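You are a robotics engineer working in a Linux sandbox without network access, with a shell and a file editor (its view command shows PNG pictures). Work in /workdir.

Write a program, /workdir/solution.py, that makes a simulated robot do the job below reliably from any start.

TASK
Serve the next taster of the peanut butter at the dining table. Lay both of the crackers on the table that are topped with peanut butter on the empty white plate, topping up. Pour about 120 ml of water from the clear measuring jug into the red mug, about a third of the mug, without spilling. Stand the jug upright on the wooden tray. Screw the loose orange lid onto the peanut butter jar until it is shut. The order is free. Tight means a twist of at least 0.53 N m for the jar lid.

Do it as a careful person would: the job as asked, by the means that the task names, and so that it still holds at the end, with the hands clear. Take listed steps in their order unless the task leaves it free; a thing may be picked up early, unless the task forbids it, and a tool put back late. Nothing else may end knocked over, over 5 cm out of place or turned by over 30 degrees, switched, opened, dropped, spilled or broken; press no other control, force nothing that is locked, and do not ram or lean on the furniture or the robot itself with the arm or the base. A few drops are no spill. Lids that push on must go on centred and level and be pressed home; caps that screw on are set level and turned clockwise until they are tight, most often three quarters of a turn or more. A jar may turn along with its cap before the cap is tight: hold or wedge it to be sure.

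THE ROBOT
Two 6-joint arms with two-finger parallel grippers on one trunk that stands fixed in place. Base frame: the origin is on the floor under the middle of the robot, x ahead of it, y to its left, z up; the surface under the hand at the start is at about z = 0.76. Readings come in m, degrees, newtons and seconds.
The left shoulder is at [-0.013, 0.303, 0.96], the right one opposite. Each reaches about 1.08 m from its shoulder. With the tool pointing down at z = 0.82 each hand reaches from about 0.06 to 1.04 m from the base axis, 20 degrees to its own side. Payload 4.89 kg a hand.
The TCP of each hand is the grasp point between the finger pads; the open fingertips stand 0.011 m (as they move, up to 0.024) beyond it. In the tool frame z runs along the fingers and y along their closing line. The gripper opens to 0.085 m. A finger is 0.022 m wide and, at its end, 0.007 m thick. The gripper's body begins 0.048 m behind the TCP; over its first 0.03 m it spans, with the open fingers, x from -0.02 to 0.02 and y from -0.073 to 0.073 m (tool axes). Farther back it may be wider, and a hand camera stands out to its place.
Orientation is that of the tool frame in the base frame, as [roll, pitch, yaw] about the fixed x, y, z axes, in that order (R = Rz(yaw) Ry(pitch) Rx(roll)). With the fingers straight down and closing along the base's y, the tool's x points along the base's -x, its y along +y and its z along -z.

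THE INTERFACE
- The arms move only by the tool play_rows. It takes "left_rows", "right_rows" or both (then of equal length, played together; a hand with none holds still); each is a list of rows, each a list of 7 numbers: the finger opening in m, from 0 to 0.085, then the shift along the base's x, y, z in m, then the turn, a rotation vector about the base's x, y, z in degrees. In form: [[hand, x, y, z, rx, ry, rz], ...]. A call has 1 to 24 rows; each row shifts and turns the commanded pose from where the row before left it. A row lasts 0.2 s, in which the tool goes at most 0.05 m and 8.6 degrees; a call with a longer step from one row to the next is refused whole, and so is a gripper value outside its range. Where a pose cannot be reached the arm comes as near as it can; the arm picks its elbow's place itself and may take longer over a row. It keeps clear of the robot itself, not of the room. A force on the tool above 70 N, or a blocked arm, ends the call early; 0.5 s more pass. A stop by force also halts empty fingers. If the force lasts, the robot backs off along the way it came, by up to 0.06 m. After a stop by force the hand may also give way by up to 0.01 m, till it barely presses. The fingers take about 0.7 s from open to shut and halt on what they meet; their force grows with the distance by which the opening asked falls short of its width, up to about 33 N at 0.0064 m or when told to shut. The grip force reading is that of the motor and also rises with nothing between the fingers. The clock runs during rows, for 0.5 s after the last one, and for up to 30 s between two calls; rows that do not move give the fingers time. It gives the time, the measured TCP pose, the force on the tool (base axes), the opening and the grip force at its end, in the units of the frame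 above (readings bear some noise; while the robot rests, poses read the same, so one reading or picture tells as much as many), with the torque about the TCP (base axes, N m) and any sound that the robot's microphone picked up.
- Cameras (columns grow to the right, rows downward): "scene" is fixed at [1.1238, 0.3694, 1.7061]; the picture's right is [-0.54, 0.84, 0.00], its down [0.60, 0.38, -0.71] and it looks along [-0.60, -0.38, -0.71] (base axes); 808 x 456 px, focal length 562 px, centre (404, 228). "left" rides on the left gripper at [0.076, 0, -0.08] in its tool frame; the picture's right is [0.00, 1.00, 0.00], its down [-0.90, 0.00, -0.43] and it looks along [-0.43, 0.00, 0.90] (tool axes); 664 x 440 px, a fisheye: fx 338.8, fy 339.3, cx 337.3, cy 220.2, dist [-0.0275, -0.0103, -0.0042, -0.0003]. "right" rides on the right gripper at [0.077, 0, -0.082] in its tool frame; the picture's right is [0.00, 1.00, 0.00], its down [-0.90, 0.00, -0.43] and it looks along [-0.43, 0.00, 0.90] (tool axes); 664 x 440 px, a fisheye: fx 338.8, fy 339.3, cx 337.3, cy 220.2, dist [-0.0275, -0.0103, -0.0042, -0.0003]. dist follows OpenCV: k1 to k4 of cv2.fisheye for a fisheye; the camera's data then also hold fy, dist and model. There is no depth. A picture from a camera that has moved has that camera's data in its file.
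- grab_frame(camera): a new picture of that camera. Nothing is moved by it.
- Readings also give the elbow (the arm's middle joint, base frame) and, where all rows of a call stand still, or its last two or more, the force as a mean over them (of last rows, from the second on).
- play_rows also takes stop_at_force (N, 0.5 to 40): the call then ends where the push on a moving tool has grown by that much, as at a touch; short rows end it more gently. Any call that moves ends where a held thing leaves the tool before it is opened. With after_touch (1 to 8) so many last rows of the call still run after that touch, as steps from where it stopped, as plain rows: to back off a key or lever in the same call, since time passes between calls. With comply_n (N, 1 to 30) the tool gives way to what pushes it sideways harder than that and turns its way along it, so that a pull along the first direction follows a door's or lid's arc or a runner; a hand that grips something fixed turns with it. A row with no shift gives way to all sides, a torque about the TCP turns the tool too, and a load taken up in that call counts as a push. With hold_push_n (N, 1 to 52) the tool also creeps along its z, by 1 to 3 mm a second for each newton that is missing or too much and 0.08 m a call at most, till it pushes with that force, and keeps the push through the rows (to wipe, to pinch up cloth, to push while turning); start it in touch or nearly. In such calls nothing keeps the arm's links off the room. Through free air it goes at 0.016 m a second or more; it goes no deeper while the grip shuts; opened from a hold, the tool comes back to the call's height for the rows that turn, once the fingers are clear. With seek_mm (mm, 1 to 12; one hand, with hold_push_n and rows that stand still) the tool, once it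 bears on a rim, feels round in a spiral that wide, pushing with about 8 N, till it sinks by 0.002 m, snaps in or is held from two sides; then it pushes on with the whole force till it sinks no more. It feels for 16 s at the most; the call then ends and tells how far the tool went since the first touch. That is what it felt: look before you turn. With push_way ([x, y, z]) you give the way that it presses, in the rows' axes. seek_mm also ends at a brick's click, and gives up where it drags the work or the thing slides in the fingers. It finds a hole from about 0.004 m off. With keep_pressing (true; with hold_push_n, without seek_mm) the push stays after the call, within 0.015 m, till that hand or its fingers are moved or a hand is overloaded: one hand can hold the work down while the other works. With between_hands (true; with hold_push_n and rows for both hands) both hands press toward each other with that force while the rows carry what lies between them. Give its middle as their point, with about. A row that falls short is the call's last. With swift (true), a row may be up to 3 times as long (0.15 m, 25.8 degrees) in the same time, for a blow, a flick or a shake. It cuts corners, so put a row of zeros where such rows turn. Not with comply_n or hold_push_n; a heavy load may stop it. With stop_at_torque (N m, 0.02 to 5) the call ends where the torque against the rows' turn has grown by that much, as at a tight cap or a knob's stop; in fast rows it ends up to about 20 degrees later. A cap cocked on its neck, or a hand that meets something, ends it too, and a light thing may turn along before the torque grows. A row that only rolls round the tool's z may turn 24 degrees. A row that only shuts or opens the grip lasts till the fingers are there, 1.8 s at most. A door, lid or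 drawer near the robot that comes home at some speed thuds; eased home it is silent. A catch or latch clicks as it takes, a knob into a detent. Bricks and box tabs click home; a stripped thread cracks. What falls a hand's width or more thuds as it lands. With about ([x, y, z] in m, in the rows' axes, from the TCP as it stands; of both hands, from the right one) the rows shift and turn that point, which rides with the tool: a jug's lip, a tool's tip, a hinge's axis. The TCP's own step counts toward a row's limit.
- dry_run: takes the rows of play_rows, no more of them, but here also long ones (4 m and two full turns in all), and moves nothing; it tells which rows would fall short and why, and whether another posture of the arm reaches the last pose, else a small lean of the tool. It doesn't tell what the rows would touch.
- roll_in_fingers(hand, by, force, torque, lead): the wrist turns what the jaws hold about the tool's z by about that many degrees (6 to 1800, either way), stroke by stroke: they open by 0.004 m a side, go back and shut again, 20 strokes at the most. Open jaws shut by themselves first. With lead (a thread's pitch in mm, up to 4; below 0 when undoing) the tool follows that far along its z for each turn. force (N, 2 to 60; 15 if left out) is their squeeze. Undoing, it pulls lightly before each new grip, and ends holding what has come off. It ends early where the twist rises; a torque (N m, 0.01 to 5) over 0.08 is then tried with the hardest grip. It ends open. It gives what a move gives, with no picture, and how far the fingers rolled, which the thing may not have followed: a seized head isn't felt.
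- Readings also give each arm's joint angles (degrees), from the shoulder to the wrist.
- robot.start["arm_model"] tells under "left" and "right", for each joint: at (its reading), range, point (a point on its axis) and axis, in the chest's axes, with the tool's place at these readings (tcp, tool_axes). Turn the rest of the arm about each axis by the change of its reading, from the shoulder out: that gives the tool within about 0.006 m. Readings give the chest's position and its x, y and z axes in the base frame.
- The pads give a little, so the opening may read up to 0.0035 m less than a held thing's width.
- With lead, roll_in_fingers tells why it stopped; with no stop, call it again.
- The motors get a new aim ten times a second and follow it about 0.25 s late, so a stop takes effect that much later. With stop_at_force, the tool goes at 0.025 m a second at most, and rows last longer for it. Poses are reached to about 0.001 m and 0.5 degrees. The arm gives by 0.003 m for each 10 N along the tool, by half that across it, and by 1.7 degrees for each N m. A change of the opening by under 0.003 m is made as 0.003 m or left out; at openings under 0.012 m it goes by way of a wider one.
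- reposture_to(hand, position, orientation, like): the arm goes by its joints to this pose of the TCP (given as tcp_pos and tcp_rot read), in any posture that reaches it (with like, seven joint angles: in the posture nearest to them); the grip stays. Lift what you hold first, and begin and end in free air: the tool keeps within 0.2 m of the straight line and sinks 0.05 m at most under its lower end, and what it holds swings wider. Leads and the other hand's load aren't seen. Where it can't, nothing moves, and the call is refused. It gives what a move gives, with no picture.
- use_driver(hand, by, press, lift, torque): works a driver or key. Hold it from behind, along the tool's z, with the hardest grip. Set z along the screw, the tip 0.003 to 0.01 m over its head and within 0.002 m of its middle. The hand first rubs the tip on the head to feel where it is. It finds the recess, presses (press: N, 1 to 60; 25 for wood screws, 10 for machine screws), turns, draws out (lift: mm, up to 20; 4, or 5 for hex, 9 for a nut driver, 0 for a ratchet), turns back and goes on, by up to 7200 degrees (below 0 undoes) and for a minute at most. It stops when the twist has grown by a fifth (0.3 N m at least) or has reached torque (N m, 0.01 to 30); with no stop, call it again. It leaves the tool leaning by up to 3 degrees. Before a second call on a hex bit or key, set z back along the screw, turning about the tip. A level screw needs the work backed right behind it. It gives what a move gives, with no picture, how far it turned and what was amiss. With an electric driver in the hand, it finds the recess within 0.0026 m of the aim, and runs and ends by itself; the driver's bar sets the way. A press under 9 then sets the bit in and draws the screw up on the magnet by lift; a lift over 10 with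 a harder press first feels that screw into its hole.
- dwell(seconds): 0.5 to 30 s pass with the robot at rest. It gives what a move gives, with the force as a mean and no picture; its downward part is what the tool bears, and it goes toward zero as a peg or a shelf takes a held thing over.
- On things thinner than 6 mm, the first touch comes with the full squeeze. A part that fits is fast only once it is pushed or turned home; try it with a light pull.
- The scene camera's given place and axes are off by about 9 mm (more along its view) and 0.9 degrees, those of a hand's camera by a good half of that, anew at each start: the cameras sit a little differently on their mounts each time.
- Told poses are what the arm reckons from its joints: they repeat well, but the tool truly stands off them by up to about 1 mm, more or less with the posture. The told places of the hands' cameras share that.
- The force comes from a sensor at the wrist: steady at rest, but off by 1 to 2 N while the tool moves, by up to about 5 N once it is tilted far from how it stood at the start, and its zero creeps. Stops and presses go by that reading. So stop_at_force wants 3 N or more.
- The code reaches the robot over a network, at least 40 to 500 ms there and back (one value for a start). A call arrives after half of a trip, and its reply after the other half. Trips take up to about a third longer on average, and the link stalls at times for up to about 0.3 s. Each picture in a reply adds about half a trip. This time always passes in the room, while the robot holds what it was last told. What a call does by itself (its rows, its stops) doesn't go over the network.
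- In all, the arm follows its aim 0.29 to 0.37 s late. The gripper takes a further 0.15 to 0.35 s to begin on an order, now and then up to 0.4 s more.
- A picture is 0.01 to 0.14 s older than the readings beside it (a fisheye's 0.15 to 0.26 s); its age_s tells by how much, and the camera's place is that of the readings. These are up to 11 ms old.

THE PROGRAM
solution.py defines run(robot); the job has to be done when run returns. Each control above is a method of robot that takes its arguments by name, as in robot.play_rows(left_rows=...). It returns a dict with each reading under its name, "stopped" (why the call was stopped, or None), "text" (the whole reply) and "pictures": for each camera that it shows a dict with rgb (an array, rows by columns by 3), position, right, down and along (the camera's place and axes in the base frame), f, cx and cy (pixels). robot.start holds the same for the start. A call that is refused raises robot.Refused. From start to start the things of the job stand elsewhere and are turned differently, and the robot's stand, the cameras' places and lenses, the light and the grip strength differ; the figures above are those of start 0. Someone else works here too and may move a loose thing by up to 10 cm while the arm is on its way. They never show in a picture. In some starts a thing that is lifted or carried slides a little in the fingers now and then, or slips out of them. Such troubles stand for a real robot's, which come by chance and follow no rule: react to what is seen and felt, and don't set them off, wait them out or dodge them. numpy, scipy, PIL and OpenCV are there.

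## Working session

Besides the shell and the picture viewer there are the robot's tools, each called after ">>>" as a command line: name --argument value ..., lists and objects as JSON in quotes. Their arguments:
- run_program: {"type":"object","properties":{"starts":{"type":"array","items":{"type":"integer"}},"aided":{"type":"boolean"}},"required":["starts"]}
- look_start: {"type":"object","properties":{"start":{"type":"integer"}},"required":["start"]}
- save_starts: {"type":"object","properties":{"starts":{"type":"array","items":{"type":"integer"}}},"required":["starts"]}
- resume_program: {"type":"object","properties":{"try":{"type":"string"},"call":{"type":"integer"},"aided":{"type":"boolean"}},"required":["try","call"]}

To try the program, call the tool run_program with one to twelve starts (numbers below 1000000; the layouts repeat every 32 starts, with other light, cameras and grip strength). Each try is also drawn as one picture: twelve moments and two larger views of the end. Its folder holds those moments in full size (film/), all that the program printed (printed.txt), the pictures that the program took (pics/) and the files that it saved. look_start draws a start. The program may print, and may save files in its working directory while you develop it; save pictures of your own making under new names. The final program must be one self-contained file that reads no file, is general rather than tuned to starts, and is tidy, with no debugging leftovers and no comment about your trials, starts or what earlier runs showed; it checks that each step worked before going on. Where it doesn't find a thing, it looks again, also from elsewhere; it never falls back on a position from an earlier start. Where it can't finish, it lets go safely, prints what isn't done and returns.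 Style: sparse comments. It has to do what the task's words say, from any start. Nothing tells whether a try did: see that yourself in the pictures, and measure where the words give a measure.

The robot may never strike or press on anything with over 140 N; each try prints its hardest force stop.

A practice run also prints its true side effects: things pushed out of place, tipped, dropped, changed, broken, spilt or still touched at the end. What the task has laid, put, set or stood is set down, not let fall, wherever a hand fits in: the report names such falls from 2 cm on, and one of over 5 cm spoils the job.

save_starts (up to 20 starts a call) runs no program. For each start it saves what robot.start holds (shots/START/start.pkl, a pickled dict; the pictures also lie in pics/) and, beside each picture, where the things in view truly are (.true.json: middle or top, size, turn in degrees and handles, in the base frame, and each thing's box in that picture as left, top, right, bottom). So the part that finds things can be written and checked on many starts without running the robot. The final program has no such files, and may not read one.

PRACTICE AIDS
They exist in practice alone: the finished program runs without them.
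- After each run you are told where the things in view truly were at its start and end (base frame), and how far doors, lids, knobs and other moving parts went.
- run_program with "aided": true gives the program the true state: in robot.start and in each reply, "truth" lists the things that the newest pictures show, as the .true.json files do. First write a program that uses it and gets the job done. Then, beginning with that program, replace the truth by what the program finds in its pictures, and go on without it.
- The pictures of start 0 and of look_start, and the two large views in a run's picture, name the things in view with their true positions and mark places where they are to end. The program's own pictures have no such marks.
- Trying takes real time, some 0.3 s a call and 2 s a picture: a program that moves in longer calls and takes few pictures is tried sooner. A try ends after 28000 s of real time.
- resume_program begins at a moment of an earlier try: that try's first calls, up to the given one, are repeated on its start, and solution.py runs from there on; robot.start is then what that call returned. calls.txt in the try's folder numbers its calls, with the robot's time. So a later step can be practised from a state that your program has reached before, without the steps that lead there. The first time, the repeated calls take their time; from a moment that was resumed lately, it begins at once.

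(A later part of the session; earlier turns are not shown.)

```bash
cd /workdir; cat src/25_match.py src/30_find.py
```

```text
# ---------------------------------------------------------------- matching

def quadratic(tensor, a, b):
    return (tensor[..., 0] * a[..., 0] * b[..., 0] + tensor[..., 2] * a[..., 1] * b[..., 1]
            + tensor[..., 1] * (a[..., 0] * b[..., 1] + a[..., 1] * b[..., 0]))


def circle(radius, height, span=360):
    return radius * heading(np.arange(-span / 2, span / 2 + 1, 5)) + height * UP


def polygon(corners, height, closed=True):
    corners = np.array(corners + corners[:closed], float)
    steps = np.linspace(0, len(corners) - 1, 12 * (len(corners) - 1) + 1)
    return np.column_stack([np.interp(steps, range(len(corners)), c) for c in corners.T] + [0 * steps + height])


def rectangle(length, width, height):
    return polygon([(a * length / 2, b * width / 2) for a, b in ((1, 1), (-1, 1), (-1, -1), (1, -1))], height)


class Outline:
    """The edges of a thing in its own frame, given as level paths."""

    def __init__(self, *paths):
        self.points = np.vstack([(path[1:] + path[:-1]) / 2 for path in paths])
        tangents = np.vstack([np.diff(path, axis=0) for path in paths])
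        self.tangents = tangents / np.linalg.norm(tangents, axis=1, keepdims=True)

    def match(self, views, position, rotation):
        """How well edges run along the outline, up to 1; poses may come stacked."""
        turned = np.swapaxes(rotation, -1, -2)
        points = self.points @ turned + np.asarray(position)[..., None, :]
        total, count = 0.0, 0.0
        for view in views:
            tensor, seen = view.sample(points, view.edges)
            way = view.project(points + 1e-3 * self.tangents @ turned) - view.project(points)
            energy = tensor[..., 0] + tensor[..., 2]
            across = energy - 2 * quadratic(tensor, way, way) / ((way * way).sum(-1) + 1e-9)
            total, count = total + (seen * across / (energy + 1)).sum(-1), count + seen.sum(-1)
        return total / np.maximum(count, 0.6 * len(self.points))


def climb(score, start, steps):
    """The nearby maximum of score."""
    simplex = np.vstack([np.zeros(len(steps)), np.eye(len(steps))])
    best = minimize(lambda x: -score(start + x * steps), simplex[0], method="Nelder-Mead",
                    options=dict(initial_simplex=simplex, xatol=0.03, fatol=1e-3))
    return start + best.x * steps


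def summit(score, bounds, crowd=25, rounds=50):
    """The maximum within bounds of a score that takes many arguments at once, as columns."""
    return differential_evolution(lambda x: -score(x), bounds, popsize=crowd, maxiter=rounds, tol=0, polish=False,
                                  seed=0, vectorized=True, updating="deferred").x


def ramp(value, low, high):
    return np.clip((value - low) / (high - low), 0, 1)


def tan(tint):
    return ramp(tint[..., 2], 0.2, 0.4) * ramp(tint[..., 1], 0.1, 0.2) * ramp(tint[..., 1], 0.9, 0.7)


def red(tint):
    return ramp(tint[..., 1] - tint[..., 2], 0.3, 0.6)


def black(tint):
    return ramp(tint[..., 0], -1.0, -1.4) * ramp(tint[..., 1], 0.25, 0.15)


class Overlay:
    """Several views laid over each other on a level grid, at any height."""

    def __init__(self, views, box, cell=0.002):
        self.views, self.grid, self.fields = views, Grid(box, cell), {}

    def mean(self, height, layer, measure):
        points, total, count = self.grid.points(height), 0.0, 0.25
        for view in self.views:
            values, seen = view.sample(points, getattr(view, layer))
            offset = view.position - points
            seen &= offset[..., 2] > 0.7 * np.hypot(offset[..., 0], offset[..., 1])
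            total, count = total + seen * measure(values, view), count + seen
        return total / count

    def field(self, height):
        """The direction of the edges as a doubled angle."""
        def direction(tensor, view):
            a, b = np.gradient(view.project(self.grid.points(height)).astype(np.float32), axis=(0, 1))
            xx, xy, yy = quadratic(tensor, a, a), quadratic(tensor, a, b), quadratic(tensor, b, b)
            return (xx - yy + 2j * xy) / (xx + yy + (a * a + b * b).sum(-1) / 2 + 1e-9)

        if height not in self.fields:
            self.fields[height] = self.mean(height, "edges", direction)
        return self.fields[height]

    def spread(self, image, kernel):
        return cv2.filter2D(image.astype(np.float32), -1, kernel.astype(np.float32), borderType=cv2.BORDER_CONSTANT)

    def edges(self, path, yaw=0.0):
        """For each place, how well edges follow this path laid around it."""
        outline = Outline(path @ turn(yaw * UP).T)
        cells = np.rint(outline.points[:, :2] / self.grid.cell).astype(int)
        reach = np.abs(cells).max()
        kernel = np.zeros((2 * reach + 1,) * 2, complex)
        np.add.at(kernel, tuple((cells + reach).T), -(outline.tangents @ [1, 1j, 0]) ** 2 / len(cells))
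        field = self.field(path[0, 2])
        return self.spread(field.real, kernel.real) + self.spread(field.imag, kernel.imag)

    def share(self, colour, height, outer, inner=0.0):
        """For each place, how much of the disc or ring around it has this colour."""
        reach = int(outer / self.grid.cell)
        radius = np.hypot(*np.indices((2 * reach + 1,) * 2) - reach) * self.grid.cell
        kernel = (inner <= radius) & (radius <= outer)
        return self.spread(self.mean(height, "tint", lambda tint, _: colour(tint)), kernel / kernel.sum())

    def peaks(self, score, count, gap):
        score, found = score.copy(), []
        for _ in range(count):
            index = np.unravel_index(score.argmax(), score.shape)
            place = at_height(self.grid.place(index), 0)
            found.append((float(score[index]), place))
            score[np.hypot(self.grid.x - place[0], self.grid.y - place[1]) < gap] = -9
        return found


# ---------------------------------------------------------------- things

def around(place, reach):
    return place[0] - reach, place[0] + reach, place[1] - reach, place[1] + reach


class Thing:
    """Something on the table; its position is the middle of its foot.

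    Each kind has a radius and a top, the zone in which it is sought, a rating of places that is
    believed from `sure` on, and an outline. Those that are carried also have grasps, the openings
    with which they are taken and held, their span between the fingers, the way back to a hover,
    a lift at which they travel, and a slack by which they may come to hang lower. Those that are
    watched in the hand have an outline when held and the play of a slide: along the tool's x and z,
    then about its axes.
    """
    period = 0          # the turn after which it looks the same, 0 if round
    cell = 0.002
    opening, squeeze, touch, weight = OPEN, 0.0, 4.5, 0.0
    pace, lift, slack = 0.6, 0.03, 0.01

    def __init__(self, position, rating=0.0):
        self.position, self.yaw, self.rating = position, 0.0, rating
        self.ground = Pose(np.zeros(3), np.eye(3))      # the rise and tilt of what it rests on

    @property
    def pose(self):
        return Pose(self.position + self.ground.position, self.ground.rotation @ turn(self.yaw * UP))

    @property
    def on_cloth(self):
        return self.ground.position[2] < 0.002

    @property
    def posts(self):
        return [(*self.position[:2], self.radius, self.pose.position[2] + self.top)]

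    @property
    def hull(self):
        return circle(self.radius - 0.004, 0.004)[:-1:6]

    def balls(self, grasp):
        """Its hull in the frame of the tool that holds it."""
        return [(*point, 0.004) for point in (self.hull - grasp.position) @ grasp.rotation]

    @staticmethod
    def hanging(grasp):
        """The grasp once it is lifted."""
        return grasp

    def enter(self, hand, tool):
        """Brings the open fingers round it."""
        hand.approach(tool)

    def leave(self, hand, tool):
        hand.release(self.opening)
        hand.move(hand.pose.backed(self.hover), pace=0.4, still=0)

    @classmethod
    def find(cls, views, box, count=1, away_from=(), doubt=1.0):
        """The most likely things of this kind whose middles lie in the box."""
        pad = cls.radius + 0.035
        overlay = Overlay(views, np.add(box, [-pad, pad, -pad, pad]), cls.cell)
        rating, x, y = cls.rate(overlay), overlay.grid.x, overlay.grid.y
        rating[(x < box[0]) | (x > box[1]) | (y < box[2]) | (y > box[3])] = 0
        for place in away_from:
            rating[np.hypot(x - place[0], y - place[1]) < cls.radius] = 0
        return [cls(place, value).fit(views) for value, place in overlay.peaks(rating, count, cls.radius)
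                if value > doubt * cls.sure]

    def again(self, views):
        """Finds it at its old place by the outline alone, since glare can wash out its colours."""
        seen = type(self)(self.position).fit(views)
        seen.rating = self.outline.match(views, *seen.pose) - 0.2
        return [seen] if seen.rating > self.sure and apart(seen.position, self.position) < 0.01 else []

    def stand(self, pose):
        """Takes it to stand under this pose, where it has yet to be seen."""
        self.__init__(at_height(pose.position, 0))
        self.yaw = azimuth_of(pose.rotation[:, 0])

    def stands_in(self, views, reach, height=0.0):
        """Whether the views show it upright within so much of its place."""
        def match(x):
            return self.outline.match(views, *standing(x, x[2], height))

        starts = [np.r_[self.position[:2] + reach * np.array([a, b]), self.yaw]
                  for a in np.linspace(-1, 1, 9) for b in np.linspace(-1, 1, 9)]
        x = climb(match, max(starts, key=match), np.array([0.002, 0.002, 2.0]))
        return match(x) > self.sure and apart(x, self.position) < reach

    def fit(self, views):
        x = np.r_[self.position[:2], 0]
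        if self.period:
            yaws = np.arange(0, self.period, 2.0)
            x[2] = yaws[self.outline.match(views, self.position, turn(yaws[:, None] * UP)).argmax()]
        x = climb(lambda x: self.outline.match(views, *standing(x, x[2])), x, np.array([0.002, 0.002, 2.0]))
        self.position, self.yaw = at_height(x, 0), x[2] if self.period else 0.0
        return self


class Cracker(Thing):
    name, radius, top, period, cell = "cracker", 0.038, 0.016, 90, 0.0015
    zone, sure = (0.35, 0.9, -0.68, 0.0), 0.22
    squeeze, span, touch = 0.0508, 0.053, 3
    hover, lift, slack = 0.1, 0.008, 0.006
    edge = rectangle(0.053, 0.053, 0.003)
    outline = Outline(edge)

    @classmethod
    def rate(cls, overlay):
        square = np.max([overlay.edges(cls.edge, yaw) for yaw in range(0, 90, 6)], 0)
        topping = overlay.share(tan, 0.01, 0.015) - overlay.share(tan, 0.004, 0.036, 0.026)
        return square * ramp(topping, 0, 0.6)

    @staticmethod
    def grasps():
        """The lowest corners of the shut fingertips just reach the table."""
        for yaw in range(0, 360, 90):
            for lean in (0, -10, 10, -20, 20):
                R = downward(yaw, lean)
                tip = R @ [0, 0, 0.0206]
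                yield Pose(-tip + 0.011 * abs(R[2, 0]) * UP + 0.006 * np.sign(R[2, 0].round(3)) * heading(yaw), R)

    @property
    def tilt(self):
        return np.linalg.norm(turn_vector(self.ground.rotation))

    @property
    def opening(self):
        """On the plate's slope the fingers have to stay close to it."""
        return 0.06 if self.tilt > 6 else 0.072

    def study(self, views):
        """Finds how it lies, level or leaning on something; returns whether it was made out."""
        def pose(x):
            lean = turn(np.stack([x[3], x[4], 0 * x[3]], -1))
            return self.position + x[:3].T, lean @ turn(np.multiply.outer(x[5], UP))

        def match(x):
            return self.outline.match(views, *pose(x))

        bounds = [(-0.02, 0.02), (-0.02, 0.02), (0, 0.025), (-33, 33), (-33, 33), (-10, 100)]
        x = climb(match, summit(match, bounds, 40, 120), np.array([0.001] * 3 + [2] * 3))
        self.position, self.yaw, self.rating = at_height(self.position + x[:3], 0), x[5], match(x)
        self.ground = Pose(x[2] * UP, turn([x[3], x[4], 0]))
        return self.rating > self.sure

    def enter(self, hand, tool):
        """The open fingertips feel for the ground; as they shut they reach farther."""
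        normal, reach = self.pose.rotation[:, 2], 0.27 * (self.opening - self.span)
        hand.approach(Pose(tool.position + 0.008 * normal, tool.rotation))
        hand.feel(0.011 + reach, 3, -normal)
        rise = (hand.pose.position - tool.position) @ normal + reach
        hand.move(Pose(tool.position + rise * normal, tool.rotation))

    def leave(self, hand, tool):
        hand.release(0.064)
        hand.move(hand.pose.backed(self.hover), pace=0.4, still=0)


class Lid(Thing):
    name, radius, top = "lid", 0.0365, 0.018
    zone, sure = (0.3, 0.92, -0.55, 0.1), 0.4
    span, hover = 0.072, 0.1
    outline = Outline(circle(0.035, 0.018), circle(0.035, 0.003))
    held = Outline(circle(0.0353, 0.018, 100), circle(-0.0368, 0.017, 230), circle(0.0361, 0.0016, 100))
    play = (0.012, 0.012, 0.1, 6, 0.1)

    @staticmethod
    def rate(overlay):
        return overlay.edges(circle(0.0355, 0.018)) * ramp(overlay.share(tan, 0.018, 0.036, 0.031), 0.1, 0.45)

    def fit(self, views):
        super().fit(views)
        face = np.vstack([circle(r, self.top) for r in (0.022, 0.027)]) + self.position
        tints = np.vstack([tint[seen] for tint, seen in (view.sample(face, view.tint) for view in views)])
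        self.top_up = np.median(tints @ [1, 0, 3]) > 0.13     # orange, or else bright with glare
        return self

    @staticmethod
    def grasps():
        return (Pose(0.0195 * UP, downward(yaw)) for yaw in range(0, 360, 30))


class Jar(Thing):
    name, radius, top = "jar", 0.0365, 0.1
    zone, sure = (0.3, 0.98, -0.65, 0.05), 0.35
    span, hover, slack, weight = 0.0705, 0.1, 0.025, 3.5
    outline = Outline(circle(0.0317, 0.095), circle(0.0313, 0.084), circle(0.0348, 0.073))
    level = 0.061       # the height at which it is taken

    @staticmethod
    def rate(overlay):
        rings = (overlay.edges(circle(0.0317, 0.095)) + overlay.edges(circle(0.0348, 0.073))) / 2
        return rings * ramp(overlay.share(tan, 0.08, 0.022) - overlay.share(tan, 0.08, 0.07, 0.05), 0.1, 0.5)

    def grasps(self):
        return (Pose(self.level * UP, downward(yaw, lean)) for yaw in range(0, 360, 30) for lean in (0, -15, 15))


class ShutJar(Jar):
    level = 0.078
    outline = Outline(circle(0.036, 0.099))

    @staticmethod
    def rate(overlay):
        return overlay.edges(circle(0.036, 0.099)) * ramp(overlay.share(tan, 0.099, 0.035, 0.028), 0.15, 0.4)


class Plate(Thing):
    name, radius, top = "plate", 0.1, 0.02
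    zone, sure = (0.45, 0.87, -0.3, 0.2), 0.17
    floor = 0.006
    outline = Outline(circle(0.0995, 0.018))

    @staticmethod
    def rate(overlay):
        return overlay.edges(circle(0.0995, 0.018)) * ramp(overlay.share(tan, 0.015, 0.08), 0.4, 0.2)


class Tray(Thing):
    name, radius, top, period, cell = "tray", 0.2, 0.062, 180, 0.004
    zone, sure = (0.2, 0.62, 0.15, 0.62), 0.25
    floor = 0.0085
    edge = rectangle(0.335, 0.24, 0.045)
    outline = Outline(*(polygon([(-0.16, y), (0.16, y)], 0.042, closed=False) for y in (-0.124, -0.115, 0.115, 0.124)),
                      *(polygon([(x, -0.1), (x, 0.1)], 0.057, closed=False) for x in (-0.169, -0.16, 0.16, 0.169)))

    @property
    def posts(self):
        discs = [(x, 0, 0.135) for x in (-0.045, 0.045)] + [(x, y, 0.058) for x in (-0.13, 0.13) for y in (-0.085, 0.085)]
        return [(*(self.position + self.pose.rotation @ [x, y, 0])[:2], radius, TABLE + self.top) for x, y, radius in discs]

    @classmethod
    def rate(cls, overlay):
        sides = np.max([overlay.edges(cls.edge, yaw) for yaw in range(0, 180, 3)], 0)
        return sides * ramp(overlay.share(tan, 0.01, 0.1), 0.05, 0.3)


class Cruet(Thing):
    """The cruet stand marks the row of tall things at the table's end."""
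    name, radius = "cruet stand", 0.082
    zone, sure = (0.45, 0.95, -0.85, -0.45), 0.2
    outline = Outline(circle(0.08, 0.01))
    row = [(0, 0, 0.082, 0.14), (0, 0, 0.045, 0.235), (-0.04, -0.11, 0.06, 0.27), (-0.24, -0.05, 0.115, 0.17),
           (-0.24, -0.02, 0.06, 0.235), (-0.255, -0.16, 0.14, 0.415), (0.215, -0.06, 0.145, 0.37),
           (0.056, 0.964, 0.075, 0.1)]

    @property
    def posts(self):
        return np.add(self.row, [*self.position[:2], 0, TABLE]).tolist()

    @staticmethod
    def rate(overlay):
        dark = overlay.share(black, 0.01, 0.078, 0.06) - overlay.share(black, 0.01, 0.11, 0.09)
        return overlay.edges(circle(0.08, 0.01)) * ramp(dark, 0, 0.2)


class Vessel(Thing):
    """Its bore widens by `taper` from `base` at the table; the water shows as a step in `contrast`."""

    @classmethod
    def bore(cls, height):
        return cls.base + cls.taper * height

    def water(self, views):
        """The millilitres in it, from the water line on its wall."""
        levels, ways = np.arange(0.012, self.top - 0.015, 0.00025), heading(np.arange(0, 360, 3.0))
        line = self.position + levels[:, None, None] * UP + self.bore(levels)[:, None, None] * ways
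        total = count = 0
        for view in views:
            at_mouth = line + (view.position - line) * (TABLE + self.top - line[..., 2:]) / (view.position - line)[..., 2:]
            (outer, seen), (inner, _) = (view.sample(line + side * 0.001 * ways, view.tint) for side in (1, -1))
            seen &= np.linalg.norm((at_mouth - self.position)[..., :2], axis=-1) < self.bore(self.top) - 0.002
            total, count = total + (seen * np.tanh((outer - inner) @ self.contrast)).sum(1), count + seen.sum(1)
        step = ndimage.gaussian_filter1d(total / np.maximum(count, 25 * len(views) ** 0.6), 2)
        if step.max() < self.clear:
            return None
        level = levels[step.argmax()]
        return 1e6 * np.pi * (self.bore((level + self.floor) / 2) - 0.0003) ** 2 * (level - self.floor)


class Mug(Vessel):
    name, radius, top = "red mug", 0.075, 0.095
    zone, sure = (0.18, 0.65, -0.2, 0.35), 0.25
    base, taper, floor, contrast, clear = 0.032, 0.045, 0.006, np.array([0, 6, 6]), 0.2
    outline = Outline(circle(0.0375, 0.0935))

    @staticmethod
    def rate(overlay):
        colour = ramp(overlay.share(red, 0.07, 0.06, 0.036), 0.01, 0.05) * ramp(overlay.share(tan, 0.08, 0.022), 0.5, 0.3)
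        return overlay.edges(circle(0.0375, 0.0935)) * colour


class Jug(Vessel):
    """Its x axis points to the spout."""
    name, radius, top, period = "jug", 0.06, 0.145, 360
    zone, sure = (0.2, 0.62, -0.5, 0.1), 0.28
    opening, span, hover, pace, slack = 0.032, 0.01, 0.06, 0.4, 0.022
    base, taper, floor, contrast, clear = 0.0479, 0.068, 0.0035, np.array([4, 4, 0]), 0.15
    lip = np.array([0.0715, 0, 0.145])
    hull = np.vstack([circle(0.048, 0.004)[:-1:6], circle(0.056, 0.141)[:-1:6], [lip],
                      [(-0.099, y, z) for y in (-0.008, 0.008) for z in (0.03, 0.08)]])
    rim = circle(0.0585 + 0.012 * np.exp(-(np.arange(-180, 181, 5)[:, None] / 17) ** 2), 0.146)
    outline = Outline(rim, *(polygon([(-0.064, y), (-0.087, y)], 0.135, closed=False) for y in (-0.0112, 0.0112)))
    bow = np.vstack([np.linspace((-0.064, 0, 0.1364), (-0.08, 0, 0.1364), 10),
                     (-0.082, 0, 0.1229) + 0.0135 * heading(180, np.linspace(90, 15, 8))])
    held = Outline(rim, bow - (0, 0.0112, 0), bow + (0, 0.0112, 0))
    play = (0.01, 0.014, 6, 16, 14)

    @classmethod
    def rate(cls, overlay):
        water = np.max([overlay.edges(circle(cls.bore(h), h)) for h in np.arange(0.028, 0.11, 0.007)], 0)
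        return np.sqrt(np.maximum(water, 0) * np.maximum(overlay.edges(circle(0.0585, 0.146)), 0))

    @property
    def posts(self):
        return super().posts + [(*(self.position - 0.088 * heading(self.yaw))[:2], 0.018, TABLE + 0.138)]

    @staticmethod
    def grasps():
        """From either side, with one finger through the handle."""
        return (Pose(np.array([-0.0965, 0, 0.106]), frame(heading(side, -20), UP)).backed(-0.001) for side in (-90, 90))

    @staticmethod
    def pinches():
        """From above, with one finger inside the wall and the other behind the handle."""
        return (Pose(np.array([-0.079, 0, 0.116]), frame(heading(0, -86.5), heading(yaw))) for yaw in (90, -90))

    @staticmethod
    def hanging(grasp):
        """Its weight tips it forward a little."""
        return Pose(grasp.position, turn([0, -2.5, 0]) @ grasp.rotation)

    def enter(self, hand, tool):
        """The fingers half shut on the way in, so that their knuckles pass the wall."""
        hand.approach(tool.backed(0.013))
        hand.grip(0.018)
        hand.approach(tool.backed(-0.006))

    def leave(self, hand, tool):
        """If it hung low, the finger has to come down from under the handle's bow first."""
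        hand.release(0.02)
        hand.approach(Pose(at_height(hand.pose.position, tool.height - 0.002), hand.pose.rotation))
        hand.approach(hand.pose.backed(self.hover))

    @classmethod
    def keeps(cls, tilt):
        """The millilitres that stay in at a tilt."""
        x, z, t = np.arange(-0.06, 0.06, 5e-4)[:, None], np.arange(cls.floor, cls.top, 5e-4), np.radians(tilt)
        slices = 0.5 * np.sqrt(np.maximum(cls.bore(z) ** 2 - x ** 2, 0))
        head = 0.0055   # the water stands this high over the lip when the flow dies down
        return slices[(z - cls.lip[2]) * np.cos(t) - (x - cls.lip[0]) * np.sin(t) < head].sum()

    @classmethod
    def tilt_for(cls, millilitres):
        tilts = np.arange(88.0, 5, -1)
        return np.interp(millilitres, [cls.keeps(tilt) for tilt in tilts], tilts)
```

```bash
cd /workdir; cat src/40_table.py
```

```text
# ---------------------------------------------------------------- handling

# Lookouts and resting places of the hands: x, y, height over the table, yaw of the camera.
SURVEY = {
    "right": [(0.76, -0.36, 0.42, 180), (0.55, -0.42, 0.42, 180), (0.6, -0.35, 0.28, 270), (0.36, -0.22, 0.4, 180),
              (0.68, -0.1, 0.34, 150), (0.6, -0.22, 0.2, 70)],
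    "left": [(0.38, 0.4, 0.42, 180), (0.56, 0.3, 0.36, 90), (0.56, 0.05, 0.2, 20), (0.36, 0.05, 0.4, 180),
             (0.4, -0.12, 0.3, 265), (0.62, -0.02, 0.32, 190)],
}
REST = {"right": (0.62, -0.42, 0.44, 180), "left": (0.42, 0.42, 0.46, 180)}
CLOTH = {"right": (0.3, 0.92, -0.58, 0.15), "left": (0.22, 0.85, -0.4, 0.35)}
WANTED = {Cruet: 1, Jug: 1, Mug: 1, Tray: 1, Jar: 1, Lid: 1, Plate: 1, Cracker: 2}
BARE = (0.3, 0.56, -0.43, 0.2)      # only things of the job stand here
STAND = [(-4.83, 0.0, 5.0, TABLE + 0.04), (0.0, 0.0, 0.08, 2.0)]     # the robot's platform and mast


def lookout(entry):
    return overhead(entry[:2], *entry[2:])


def highest(ratings):
    return max((rating for rating in ratings if rating is not None), default=None)


def best(options, rate, what):
    """The option that rates highest; a rating of None rules it out."""
    rated = [(rating, option) for option in options if (rating := rate(option)) is not None]
    if not rated:
        raise OutOfReach(f"there is no way to {what}")
    return max(rated, key=lambda pair: pair[0])[1]


class Table:
    """What is known about the table, and the ways to look at, take and set down its things."""

    def __init__(self, robot):
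        readings = dict(robot.start)
        self.left, self.right = Hand(robot, "left", readings), Hand(robot, "right", readings)
        self.things = []

    def other(self, hand):
        return self.left if hand is self.right else self.right

    def posts(self, skip):
        return STAND + [post for thing in self.things if thing not in skip for post in thing.posts]

    def room(self, thing, place):
        """The gap that a thing would leave round itself at a place."""
        return clearance([(*at_height(place, 0), thing.radius)], self.posts([thing]))

    # Moving

    def gap(self, hand, angles, opening=None, load=(), skip=()):
        """How near the hand comes to anything at these joint angles."""
        posts = self.posts([*skip, self.left.load, self.right.load])
        balls = np.vstack([hand.chain.balls(q, opening or hand.opening, load) for q in angles])
        return min(clearance(balls, posts), separation(balls, self.other(hand).balls))

    def comfort(self, hand, way, near, **about):
        """Rates the close poses `near`, reached by `way`, by room and ease; None rules them out."""
        lead = hand.plan([*way, near[0]])
        angles = lead and hand.chain.trace(near, lead[-1])
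        if not angles or (gap := self.gap(hand, angles, **about)) < -0.004:
            return None
        margin = min(hand.chain.margin(q) for q in angles)
        return 1000 * min(gap, 0.03) + 0.4 * min(margin, 25) - 0.02 * np.abs(angles[0] - hand.joints).max()

    def way(self, hand, goal):
        """The gap left on the way up, across and down to a pose, and that way. A load stays as low as is safe."""
        start, other = hand.pose, self.other(hand).balls
        lowest, room = (hand.grasp.position[2] + hand.load.lift, hand.load.slack) if hand.load else (0.12, 0.01)
        outward = heading(azimuth_of((start.position + goal.position) / 2 - hand.chain.points[0]))
        choice = -1.0, []
        for bow, height in product((0, 0.12), np.arange(lowest, 0.45, 0.01)):
            up, over = (pose.raised(max(height - pose.height, 0)) for pose in (start, goal))
            bend = [Pose((up.position + over.position) / 2 + bow * outward, up.rotation)] if bow else []
            rise = hand.plan([up])
            across = rise and hand.plan([*bend, over], rise[-1])
            descent = across and hand.plan([goal], across[-1])
            if descent:
                ends = np.vstack([hand.chain.balls(q, hand.opening, hand.burden) for q in rise[1:] + descent])
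                gap = min(self.gap(hand, across, load=hand.burden), separation(ends, other))
                if gap > choice[0] + 0.001:
                    choice = gap, [up] * int(up.height > start.height + 0.003) + bend + [over] * int(over.height > goal.height + 0.003)
                if gap > room:
                    break
        return choice

    def go(self, hand, goal, still=1):
        """Goes to a pose over whatever is in the way."""
        pace = hand.load.pace if hand.load else 1.0
        if apart(hand.pose.position, goal.position) > 0.02 or Line(hand.pose, goal).steps(1, 10) > 1:
            gap, way = self.way(hand, goal)
            if gap < -0.004:
                raise OutOfReach(f"the {hand.side} arm has no clear way to {np.round(goal.position, 2)}")
            for pose in way:
                hand.move(pose, pace, still=0)
        hand.move(goal, pace, still)

    def resting(self, hand):
        return Line(hand.pose, lookout(REST[hand.side])).steps(0.03, 10) < 1

    def rest(self, hand):
        if not self.resting(hand):
            self.go(hand, lookout(REST[hand.side]), still=0)

    def employ(self, hand):
        """Gets the other arm out of this one's way."""
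        self.rest(self.other(hand))
        return hand

    # Looking

    def looks(self, hand, poses):
        """Views from those of the poses that the hand can get to."""
        views = []
        for pose in poses:
            with suppress(OutOfReach):
                self.go(hand, pose, still=0)
                views.append(hand.look())
        return views

    def survey(self, hand, shift):
        self.employ(hand)
        views = self.looks(hand, [lookout(np.add(entry, [shift, shift, 0, 500 * shift])) for entry in SURVEY[hand.side]])
        hand.mount = calibrate(views, CLOTH[hand.side])
        return views

    def known(self, kind):
        return [thing for thing in self.things if isinstance(thing, kind)]

    def explore(self):
        """Finds everything; what is missed is sought again from other lookouts."""
        for shift, doubt in ((0, 1), (0.04, 1), (-0.04, 0.8), (0.02, 0.6)):
            views = self.survey(self.right, shift) + self.survey(self.left, shift)
            for kind, count in WANTED.items():
                if not self.known(kind) and len(found := kind.find(views, kind.zone, count, doubt=doubt)) == count:
                    self.things += found
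            missing = [kind.name for kind in WANTED if not self.known(kind)]
            if not missing:
                return None
        return "not found: " + ", ".join(missing)

    def update(self, thing, views, reach=0.13):
        """Finds a thing again near where it was; returns how far off that was, or None."""
        twins = [twin.position for twin in self.things if twin is not thing and twin.name == thing.name]

        def belief(seen):
            return seen.rating - 1.5 * min(apart(seen.position, thing.position), 0.1)

        found = thing.find(views, around(thing.position, reach), 2, twins) + thing.again(views)
        seen = max(found, key=belief, default=None)
        if seen is None or (len(views) == 1 and belief(seen) < thing.sure):
            return None
        off = apart(seen.position, thing.position)
        vars(thing).update(vars(seen), yaw=seen.yaw if thing.period else thing.yaw)
        return off

    def search(self, hand, thing):
        """Looks for a thing from high up, ever farther from where it was."""
        views, yaw = [], hand.yaw
        homeward = unit(at_height(hand.chain.points[0], 0) - thing.position)
        for turned, aside, reach in ((0, 0.06, 0.15), (70, 0.16, 0.2), (-70, 0.06, 0.25), (180, 0.12, 0.35), (120, 0.06, 0.6)):
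            height = max(0.28 + 0.5 * thing.top, 0.75 * reach)
            views += self.looks(hand, [overhead(thing.position + aside * homeward, height, yaw + turned)])
            if views and self.update(thing, views, reach) is not None:
                return
        raise Trouble(f"the {thing.name} is no longer to be seen")

    def confirm(self, hand, thing):
        """Whether a thing is about where it was believed to be; if not, it is found anew."""
        off = self.update(thing, [hand.look()])
        if off is None:
            self.search(hand, thing)
        return off is not None and off < 0.012

    def settle(self, hand, thing, viewpoint):
        """Goes to viewpoint() until the thing is seen from there where it was expected."""
        for _ in range(4):
            self.go(hand, viewpoint(), still=0)
            if self.confirm(hand, thing):
                return
        raise Trouble(f"the {thing.name} could not be pinned down")

    def gauge(self, hand, vessel):
        """Looks into a vessel from four sides; returns the millilitres in it, or None."""
        for _ in range(3):
            self.settle(hand, vessel, lambda: overhead(vessel.position, 0.225, 190))
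            views = self.looks(hand, [overhead(vessel.position, 0.225, yaw) for yaw in (280, 190, 100, 10)])
            if vessel.outline.match(views[-1:], *vessel.pose) > vessel.sure:
                return vessel.fit(views).water(views)
        raise Trouble(f"the {vessel.name} could not be measured")

    def check_hold(self, hand, *others, leeway=0.0):
        """Corrects the grasp if the load slid by more than the leeway; the other hand's fresh view may help."""
        thing, tool, held = hand.load, hand.pose, hand.grasp.inverse
        views = [view.soft for view in (hand.look(steady=bool(others)), *others)]

        def slid(x):
            R = turn(x[2:].T)
            return Pose(np.stack([x[0], 0 * x[0], x[1]], -1) + R @ held.position, R @ held.rotation)

        def score(x):
            position, rotation = slid(x)
            match = thing.held.match(views, tool.position + position @ tool.rotation.T, tool.rotation @ rotation)
            return match - 0.02 * np.linalg.norm(x.T / thing.play, axis=-1)

        seen = slid(summit(score, np.outer(thing.play, [-1, 1])))
        moved = thing.hull @ (seen.rotation - held.rotation).T + seen.position - held.position
        if np.linalg.norm(moved, axis=1).max() > leeway:
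            hand.grasp = seen.inverse

    # Taking and setting down

    def choose_grasp(self, hand, thing, then=None):
        """The roomiest grasp; then(grasp, hover) rates what is to be done with it."""
        skip = [thing] + ([] if thing.on_cloth else self.known(Plate))

        def rate(grasp):
            tool = thing.pose @ grasp
            hover = tool.backed(thing.hover)
            here = self.comfort(hand, [], [hover, tool.backed(0.04), tool], opening=thing.opening, skip=skip)
            later = 0.0 if here is None or then is None else then(grasp, hover)
            if here is not None and later is not None:
                lean = np.linalg.norm(swing_and_yaw(grasp.rotation)[0])
                return here + later - 0.3 * lean - 60 * abs(tool.rotation[2, 1])

        return best(thing.grasps(), rate, f"take the {thing.name} with the {hand.side} hand")

    def reach_for(self, hand, thing, then=None):
        """Goes to the hover over a thing; returns the grasp."""
        self.employ(hand)
        if not thing.rating:
            self.search(hand, thing)
        if thing.on_cloth:
            self.settle(hand, thing, lambda: (thing.pose @ self.choose_grasp(hand, thing, then)).backed(thing.hover))
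        grasp = self.choose_grasp(hand, thing, then)
        self.go(hand, (thing.pose @ grasp).backed(thing.hover), still=0)
        return grasp

    def take(self, hand, thing, then=None):
        self.seize(hand, thing, self.reach_for(hand, thing, then))

    def seize(self, hand, thing, grasp):
        """From the hover: goes in, shuts the fingers and lifts."""
        pose, tool = thing.pose, thing.pose @ grasp
        hand.grip(thing.opening)
        unladen = hand.read("force")[2]
        thing.enter(hand, tool)
        thing.rating = 0.0
        width = hand.grip(thing.squeeze)
        if abs(width - thing.span) > 0.004 or width < thing.squeeze + 0.001:
            raise Trouble(f"the {thing.name} is not squarely between the fingers")
        hand.load, hand.grasp = thing, thing.hanging(grasp)
        hand.move((pose @ hand.grasp).raised(hand.pose.height - tool.height + thing.lift), pace=0.2)
        if thing.weight:
            hand.wait()
            if unladen - hand.read("force")[2] < 0.4 * thing.weight or abs(hand.width - thing.span) > 0.003:
                hand.feel(thing.lift, 4)
                hand.release()
                raise Trouble(f"the {thing.name} slid in the fingers")

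    def set_down(self, hand, pose, rim=0.0):
        """Lowers the load until it stands at about this pose, lets go and draws back."""
        thing, tool = hand.load, pose @ hand.grasp
        drop = max(thing.slack, rim) + 0.01
        self.go(hand, tool.raised(drop))
        if not hand.feel(drop + 0.025, thing.touch):
            raise Trouble(f"nothing was felt under the {thing.name}")
        early = hand.pose.height - tool.height
        if early > max(thing.slack, 0.01):
            hand.grasp = hand.grasp.raised(thing.slack / 2)
            hand.move(hand.pose.raised(0.03), pace=0.2)
            raise Trouble(f"the {thing.name} met something too soon")
        thing.leave(hand, tool)

    def bypass(self, thing, goal):
        """The bends and end of a short way on which a thing passes over as little as can be."""
        (plate,), (cruet,) = self.known(Plate), self.known(Cruet)
        grid = Grid((0.32, 0.9, cruet.position[1] + 0.16, plate.position[1]), 0.04)
        stops = np.vstack([thing.position, goal, grid.points(0).reshape(-1, 3)])[:, :2]
        x, y = np.linspace(stops[:, None], stops, 20).T
        risk = 0.0
        for *place, radius, top in self.posts([thing]):
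            risk = np.maximum(risk, (top - TABLE) * ramp(apart((x, y), place) - radius - thing.radius, 0.02, 0.005))
        cost = np.linalg.norm(stops[:, None] - stops, axis=-1) * (1 + 500 * risk.mean(-1)) + 0.04
        after, way = dijkstra(cost, indices=1, return_predecessors=True)[1], [0]
        while way[-1] != 1:
            way.append(after[way[-1]])
        return stops[way[1:]]

    def haul(self, hand, pose):
        """Takes a heavy load to a pose round the other things, and lets go if it slides down on the way."""
        thing = hand.load
        for place in self.bypass(thing, pose.position):
            goal = (Pose(at_height(place, 0), pose.rotation) @ hand.grasp).raised(thing.lift)
            angles = hand.plan([goal])
            if not angles or self.gap(hand, angles, load=thing.balls(hand.grasp.raised(thing.slack))) < 0.002:
                with suppress(OutOfReach):
                    self.go(hand, goal)
                continue
            for _ in range(8):
                if not hand.move(goal, thing.pace, stop_at_force=0.65 * thing.weight):
                    break
                if hand.feel(0.008, thing.touch):
                    thing.leave(hand, hand.pose)
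                    raise Trouble(f"the {thing.name} slid down in the fingers")
        self.set_down(hand, pose)

    def free_place(self, thing, near, rate):
        """A bare spot for a thing, about as near as can be."""
        def rating(place):
            room = self.room(thing, place)
            if room > 0.02 and (extra := rate(place)) is not None:
                return 1000 * min(room, 0.075) - 60 * apart(place, near) + extra

        places = sorted(Grid(BARE, 0.04).points(0).reshape(-1, 3), key=lambda place: apart(place, near))
        return best(places[:60], rating, f"set the {thing.name} down")

    def put_aside(self, hand, near):
        thing = hand.load
        yaws = thing.yaw + np.arange(0, 360, 30)

        def rate(place, yaw):
            tool = standing(place, yaw) @ hand.grasp
            rating = self.comfort(hand, [], [tool.raised(0.05), tool, tool.backed(thing.hover)])
            return rating and rating - 0.1 * abs(wrap(yaw - thing.yaw))

        place = self.free_place(thing, near, lambda place: 0 if any(rate(place, yaw) for yaw in yaws) else None)
        self.set_down(hand, standing(place, best(yaws, lambda yaw: rate(place, yaw), f"set the {thing.name} down")))

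    def bring_to(self, hand, thing):
        """The other hand passes on what this one cannot take where it is."""
        try:
            self.choose_grasp(self.employ(hand), thing)
        except OutOfReach:
            self.take(self.other(hand), thing)
            self.put_aside(self.other(hand), (0.42, -0.1))

    def withdraw(self, hand):
        """Brings an empty hand away from whatever it is round."""
        narrow = hand.width < 0.04
        if hand.opening < 0.06:
            hand.release(0.02 if narrow else min(hand.width + 0.017, OPEN))
        hand.move(hand.pose.backed(0.06 if narrow else 0.03), pace=0.3, still=0)
        hand.move(hand.pose.raised(np.clip(0.2 - hand.pose.height, 0.01, 0.11)), pace=0.5, still=0)

    def recover(self):
        """After a trouble: both hands come free, and what they carry is set down."""
        left, right = self.left, self.right
        loaded = [(hand, hand.load.position) for hand in (right, left) if hand.load]
        if not self.resting(left):
            if not left.load:
                self.withdraw(left)
            self.rest(left)
        if not right.load and not self.resting(right):
            self.withdraw(right)
        position, rotation = right.pose
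        if rotation[2, 2] > 0:
            right.move(Pose(position, frame(heading(azimuth_of(rotation[:, 2]) + 20, -30), UP)), pace=0.6, still=0)
        for hand, place in loaded:
            self.put_aside(self.employ(hand), place)

    def finish(self):
        for hand in (self.right, self.left):
            if hand.load:
                hand.feel(hand.pose.height, hand.load.touch)
                hand.load.leave(hand, hand.pose)
            self.rest(hand)
```

```bash
cd /workdir; sed -n 1,300p src/50_job.py
```

```text
# ---------------------------------------------------------------- the job

SERVING = 120       # millilitres
TIGHT = 0.78        # newton metres
THREAD = 150        # a lid that binds before this turn is cocked


class Water:
    """The right hand pours while the left one's camera watches the level in the mug."""

    def __init__(self, table):
        self.table, self.hand, self.eye = table, table.right, table.left
        (self.jug,), (self.mug,), (self.tray,) = map(table.known, (Jug, Mug, Tray))
        self.served, self.stock, self.azimuth = 0.0, None, None
        self.onset = self.enough = None     # the tilts at which the water begins to run and a serving is out

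    def do(self):
        if not self.hand.load and apart(self.jug.position, self.tray.position) > 0.1:
            self.take_jug()
        if self.hand.load:
            for _ in range(3):
                if self.served < SERVING - 12:
                    self.pour()
            self.stand_jug()
        if not self.jug.stands_in([self.hand.look(), self.eye.look(steady=True)], 0.03, Tray.floor):
            return "the jug was not seen upright on the tray"
        if abs(self.served - SERVING) > 20:
            return f"the mug holds about {self.served:.0f} ml"

    # Taking the jug

    def inspector(self):
        near = apart(self.jug.position, self.hand.chain.points[0]) < 0.3
        return self.table.employ(self.eye if near else self.hand)

    def rate_take(self, pose, grasp):
        tool = pose @ grasp
        hover = tool.backed(Jug.hover)
        here = self.table.comfort(self.hand, [], [hover.raised(0.05), hover, tool], opening=Jug.opening, skip=[self.jug])
        if here is None or here < 14:
            return None
        held = Jug.hanging(grasp)
        pouring = highest(self.rate_pour(azimuth, held, [tool]) for azimuth in range(45, 211, 15))
        return pouring and self.can_stand(held, tool) and here + pouring

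    def can_stand(self, grasp, tool):
        return any(self.rate_stance(stance, grasp, [tool]) for stance in self.stances()) or None

    def take_jug(self):
        table, hand, jug = self.table, self.hand, self.jug
        if self.stock is None:
            self.stock = table.gauge(self.inspector(), jug)
        if self.stock is None:
            raise Trouble("the water in the jug was not seen")
        self.onset, self.enough = Jug.tilt_for(self.stock - np.array([self.served, SERVING]))
        for _ in range(3):
            eye = self.inspector()
            table.settle(eye, jug, lambda: overhead(jug.position, 0.225, 150))
            table.employ(hand)
            if any(self.rate_take(jug.pose, grasp) for grasp in jug.grasps()):
                break
            self.shift_jug()
        grasp = best(jug.grasps(), lambda grasp: self.rate_take(jug.pose, grasp), "take the jug by its handle")
        table.go(hand, (jug.pose @ grasp).backed(Jug.hover + 0.02), still=0)
        if not jug.stands_in([hand.look()], 0.012):
            raise Trouble("the jug is no longer where it was")
        table.seize(hand, jug, grasp)

    def plan_shift(self):
        """The hand, pinch and way for the least shift that brings the handle within reach."""
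        table, jug = self.table, self.jug
        start, yaw = jug.position, jug.yaw

        def way(place, by, pinch):
            return lambda s: standing(start + s * (place - start), yaw + s * by) @ pinch

        def rate(option):
            hand, pinch, place, by, taking = option
            poses = [way(place, by, pinch)(s) for s in np.linspace(0, 1, 13)]
            rating = table.comfort(hand, [], poses, opening=0.07, load=jug.balls(pinch), skip=[jug])
            return rating and rating + taking - 0.1 * abs(by)

        places = sorted(Grid(BARE, 0.04).points(0).reshape(-1, 3), key=lambda place: apart(place, start))
        for place in [start] + places[:40]:
            takings = {by: highest(self.rate_take(standing(place, yaw + by), grasp) for grasp in jug.grasps()) or 0
                       for by in range(-90, 91, 30)}
            for hand in (self.hand, self.eye):
                options = [(hand, pinch, place, by, taking) for by, taking in takings.items() if taking > 45
                           for pinch in jug.pinches()]
                if any(map(rate, options)):
                    _, pinch, _, by, _ = best(options, rate, "")
                    return hand, way(place, by, pinch), max(apart(place, start) / 0.012, abs(by) / 3.5, 1), pinch
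        raise OutOfReach("there is no way to turn the jug's handle toward the hand")

    def shift_jug(self):
        """The pinch is a poor hold, so the jug stays just over the table."""
        table, jug = self.table, self.jug
        table.rest(self.hand)
        hand, way, steps, pinch = self.plan_shift()
        table.employ(hand).grip(0.07)
        table.go(hand, way(0).backed(0.08), still=0)
        if not jug.stands_in([hand.look()], 0.008):
            raise Trouble("the jug is no longer where it was")
        hand.approach(way(0))
        if abs(hand.grip(0) - 0.048) > 0.004:
            raise Trouble("the jug is not squarely between the fingers")
        hand.move(way(0).raised(0.014), pace=0.2)
        hand.sweep(lambda s: way(s).raised(0.014), steps)
        hand.feel(0.03, 4.5)
        hand.release(0.07)
        hand.move(hand.pose.backed(0.08), pace=0.4, still=0)
        jug.stand(way(1) @ pinch.inverse)

    # Pouring

    def pouring(self, azimuth, tilt):
        """The jug's pose; as it tips, its lip comes forward and down over the middle of the mug."""
        away = max(1 - tilt / (self.onset - 4), 0)
        R = turn(azimuth * UP) @ turn([0, tilt, 0])
        height = max(0.125, 0.04 + (R @ (Jug.lip - [0.05, 0, 0]))[2]) + 0.02 * away
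        lip = at_height(self.mug.position, height) - (0.005 + 0.08 * away) * heading(azimuth)
        return Pose(lip - R @ Jug.lip, R)

    def pour_way(self, azimuth, grasp):
        return [self.pouring(azimuth, tilt) @ grasp for tilt in np.linspace(0, self.enough + 6, 7)]

    def rate_pour(self, azimuth, grasp, way=()):
        poses = self.pour_way(azimuth, grasp)
        if abs(wrap(azimuth_of(poses[0].rotation[:, 2]) - 130)) > 80:
            return None     # the hand would be behind the mug
        rating = self.table.comfort(self.hand, way, poses, load=self.jug.balls(grasp), skip=[self.mug, self.jug])
        return rating and rating - 0.05 * abs(azimuth - 100)

    def watch_pose(self):
        """From where the left hand sees into the mug past the stream."""
        table, hand, eye = self.table, self.hand, self.eye
        angles = hand.plan(self.pour_way(self.azimuth, hand.grasp))
        swept = np.vstack([hand.chain.balls(q, hand.opening, hand.burden) for q in angles])

        def pose(side, spin):
            return overhead(self.mug.position + 0.125 * heading(side) - 0.076 * heading(side + spin), 0.19, side + spin)

        def rate(option):
            look = pose(*option)
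            angles = eye.plan([look])
            if angles and (room := separation(eye.chain.balls(angles[-1], eye.opening), swept)) > 0.01:
                rating = table.comfort(eye, [], [look])
                return rating and (rating + 400 * min(room, 0.06) - 0.1 * abs(option[0] - self.azimuth)
                                   + 150 * min(look.position[0], 0.3) + 1000 * min(table.way(eye, look)[0], 0.01))

        return pose(*best(product(range(15, 211, 15), (-70, 70)), rate, "watch the mug"))

    def pour(self):
        table, hand, eye, mug = self.table, self.hand, self.eye, self.mug
        self.onset = Jug.tilt_for(self.stock - self.served)
        for _ in range(3):
            table.settle(eye, mug, lambda: overhead((max(mug.position[0], 0.36), mug.position[1] + 0.13), 0.37, 120))
            self.azimuth = best(range(45, 211, 15), lambda azimuth: self.rate_pour(azimuth, hand.grasp), "pour")
            table.go(hand, self.pouring(self.azimuth, 0) @ hand.grasp, still=0)
            table.go(eye, self.watch_pose(), still=0)
            if table.confirm(eye, mug):
                break
        else:
            raise Trouble("the mug does not stay in its place")
        try:
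            self.meter()
        finally:
            if hand.load:
                self.tip(self.onset - 9)
                hand.wait(1)
                self.tip(0)
        self.served = mug.water([eye.look()]) or self.served

    def meter(self):
        """Tips the jug on for as long as the stream would fall short of the serving."""
        hand, eye, mug = self.hand, self.eye, self.mug
        for tilt, leeway in ((10, 0.018), (self.onset - 14, 0.008), (self.onset - 5, 0.008)):
            self.tip(tilt)
            self.check_hold(view := eye.look(), leeway)
        if not mug.stands_in([view], 0.006):
            raise Trouble("the mug is no longer where it was")
        tilt, history, sighted = self.onset, [], False
        self.tip(tilt)
        for _ in range(45):
            seen = mug.water([view := eye.look(steady=True)])
            if seen and seen < self.stock - Jug.keeps(tilt + 4):
                self.served, sighted = max(seen, self.served - 5), True
            history = history[-2:] + [(hand.readings["clock"], self.served)]
            flow = max(self.served - history[0][1], 0) / max(history[-1][0] - history[0][0], 1.0)
            if self.served + 0.5 * flow > SERVING - 1:
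                return
            believed = self.tilt
            self.check_hold(view, 0.01)
            tilt += self.tilt - believed
            short = SERVING - self.served - 4 * flow
            if short > 0 and tilt < self.enough + 4 * sighted:
                tilt += np.clip(short / 110, 0.3, 0.8)
            self.tip(tilt)
        if not sighted:
            self.served = self.stock - Jug.keeps(tilt)

    def check_hold(self, view, leeway):
        grasp = self.hand.grasp
        self.table.check_hold(self.hand, view, leeway=leeway)
        if self.hand.grasp is not grasp and self.rate_pour(self.azimuth, self.hand.grasp) is None:
            raise Trouble("the jug has slid too far in the fingers")

    @property
    def tilt(self):
        axis = (self.hand.pose @ self.hand.grasp.inverse).rotation[:, 2]
        return np.degrees(np.arctan2(axis @ heading(self.azimuth), axis[2]))

    def tip(self, tilt):
        """On the way to this tilt, the hand makes up for a slide of the jug."""
        hand, now = self.hand, self.tilt
        off = (self.pouring(self.azimuth, now) @ hand.grasp).inverse @ hand.pose
        twist = turn_vector(off.rotation)

        def way(s):
            rest = Pose((1 - s) * off.position, turn((1 - s) * twist))
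            return self.pouring(self.azimuth, now + s * (tilt - now)) @ hand.grasp @ rest

        hand.sweep(way, max(abs(tilt - now) / 3, np.linalg.norm(twist) / 1.5, np.linalg.norm(off.position) / 0.003) + 0.1)

    # Standing it on the tray

    def stances(self):
        tray = self.tray
        return [standing(tray.position + along * heading(tray.yaw) + 0.02 * heading(yaw), yaw, Tray.floor)
                for along in (0, -0.045, 0.045) for yaw in range(0, 360, 15)]

    def rate_stance(self, stance, grasp, way=()):
        tool = stance @ grasp
        rating = self.table.comfort(self.hand, way, [tool.raised(0.1), tool, tool.backed(Jug.hover)], skip=[self.tray])
        return rating and (rating - 150 * apart(stance.position, self.tray.position)
                           - 0.03 * abs(wrap(azimuth_of(stance.rotation[:, 0]) - self.jug.yaw)))

    def stand_jug(self):
        table, hand, eye, tray = self.table, self.hand, self.eye, self.tray
        for _ in range(3):
            table.settle(eye, tray, lambda: overhead((max(tray.position[0], 0.4), tray.position[1] + 0.06), 0.46, 90))
            stance = best(self.stances(), lambda stance: self.rate_stance(stance, hand.grasp), "stand the jug on the tray")
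            table.go(hand, (stance @ hand.grasp).raised(0.09), still=0)
            if tray.stands_in([view := eye.look()], 0.02):
                break
        else:
            raise Trouble("the tray does not stay in its place")
        table.check_hold(hand, view, leeway=0.008)
        table.set_down(hand, stance, rim=Tray.top)


class Crackers:
    """The right hand carries them just over the table, so that a slip does no harm."""

    def __init__(self, table):
        self.table, self.hand = table, table.right
        self.crackers, (self.plate,) = table.known(Cracker), table.known(Plate)

    def do(self):
        table, plate = self.table, self.plate
        table.employ(self.hand)
        for _ in range(5):
            for cracker in self.crackers:
                if not cracker.rating:
                    self.examine(cracker)
            table.settle(self.hand, plate, lambda: overhead(plate.position - [0.03, 0.05, 0], 0.2, 180))
            waiting = [cracker for cracker in self.crackers if not self.laid(cracker)]
            if not waiting:
                return None
            self.lay(min(waiting, key=lambda cracker: apart(cracker.position, plate.position)))
        raise Trouble("a cracker does not stay on the plate")

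    def twin(self, cracker):
        return self.crackers[cracker is self.crackers[0]]

    def laid(self, cracker):
        """Whether it lies flat on the plate and leaves room for the other."""
        mine, other = (apart(one.position, self.plate.position) for one in (cracker, self.twin(cracker)))
        return mine < 0.06 and cracker.tilt < 12 and cracker.pose.height < 0.013 and (mine > 0.018 or other < 0.06)

    def examine(self, cracker):
        """Looks for a cracker that may lie anyhow, then at it from four sides."""
        table, hand = self.table, self.hand
        for height, yaw, reach in ((0.2, 180, 0.1), (0.3, 250, 0.15), (0.36, 110, 0.25)):
            views = table.looks(hand, [overhead(cracker.position, height, yaw)])
            for seen in Cracker.find(views, around(cracker.position, reach), 2, [self.twin(cracker).position], 0.4):
                if seen.study(table.looks(hand, [overhead(seen.position, 0.15, yaw) for yaw in (280, 190, 100, 10)])):
                    vars(cracker).update(vars(seen))
                    return
        raise Trouble("a cracker is no longer to be seen")

    def choose_place(self, cracker, grasp):
        """Side by side, the first one farther from the second, with the fingers across the line between them."""
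        middle, twin = self.plate.position, self.twin(cracker)
        across = azimuth_of(middle - twin.position)
        if self.laid(twin):
            distance, sides = max(0.07 - apart(middle, twin.position), 0.02), [across]
        else:
```

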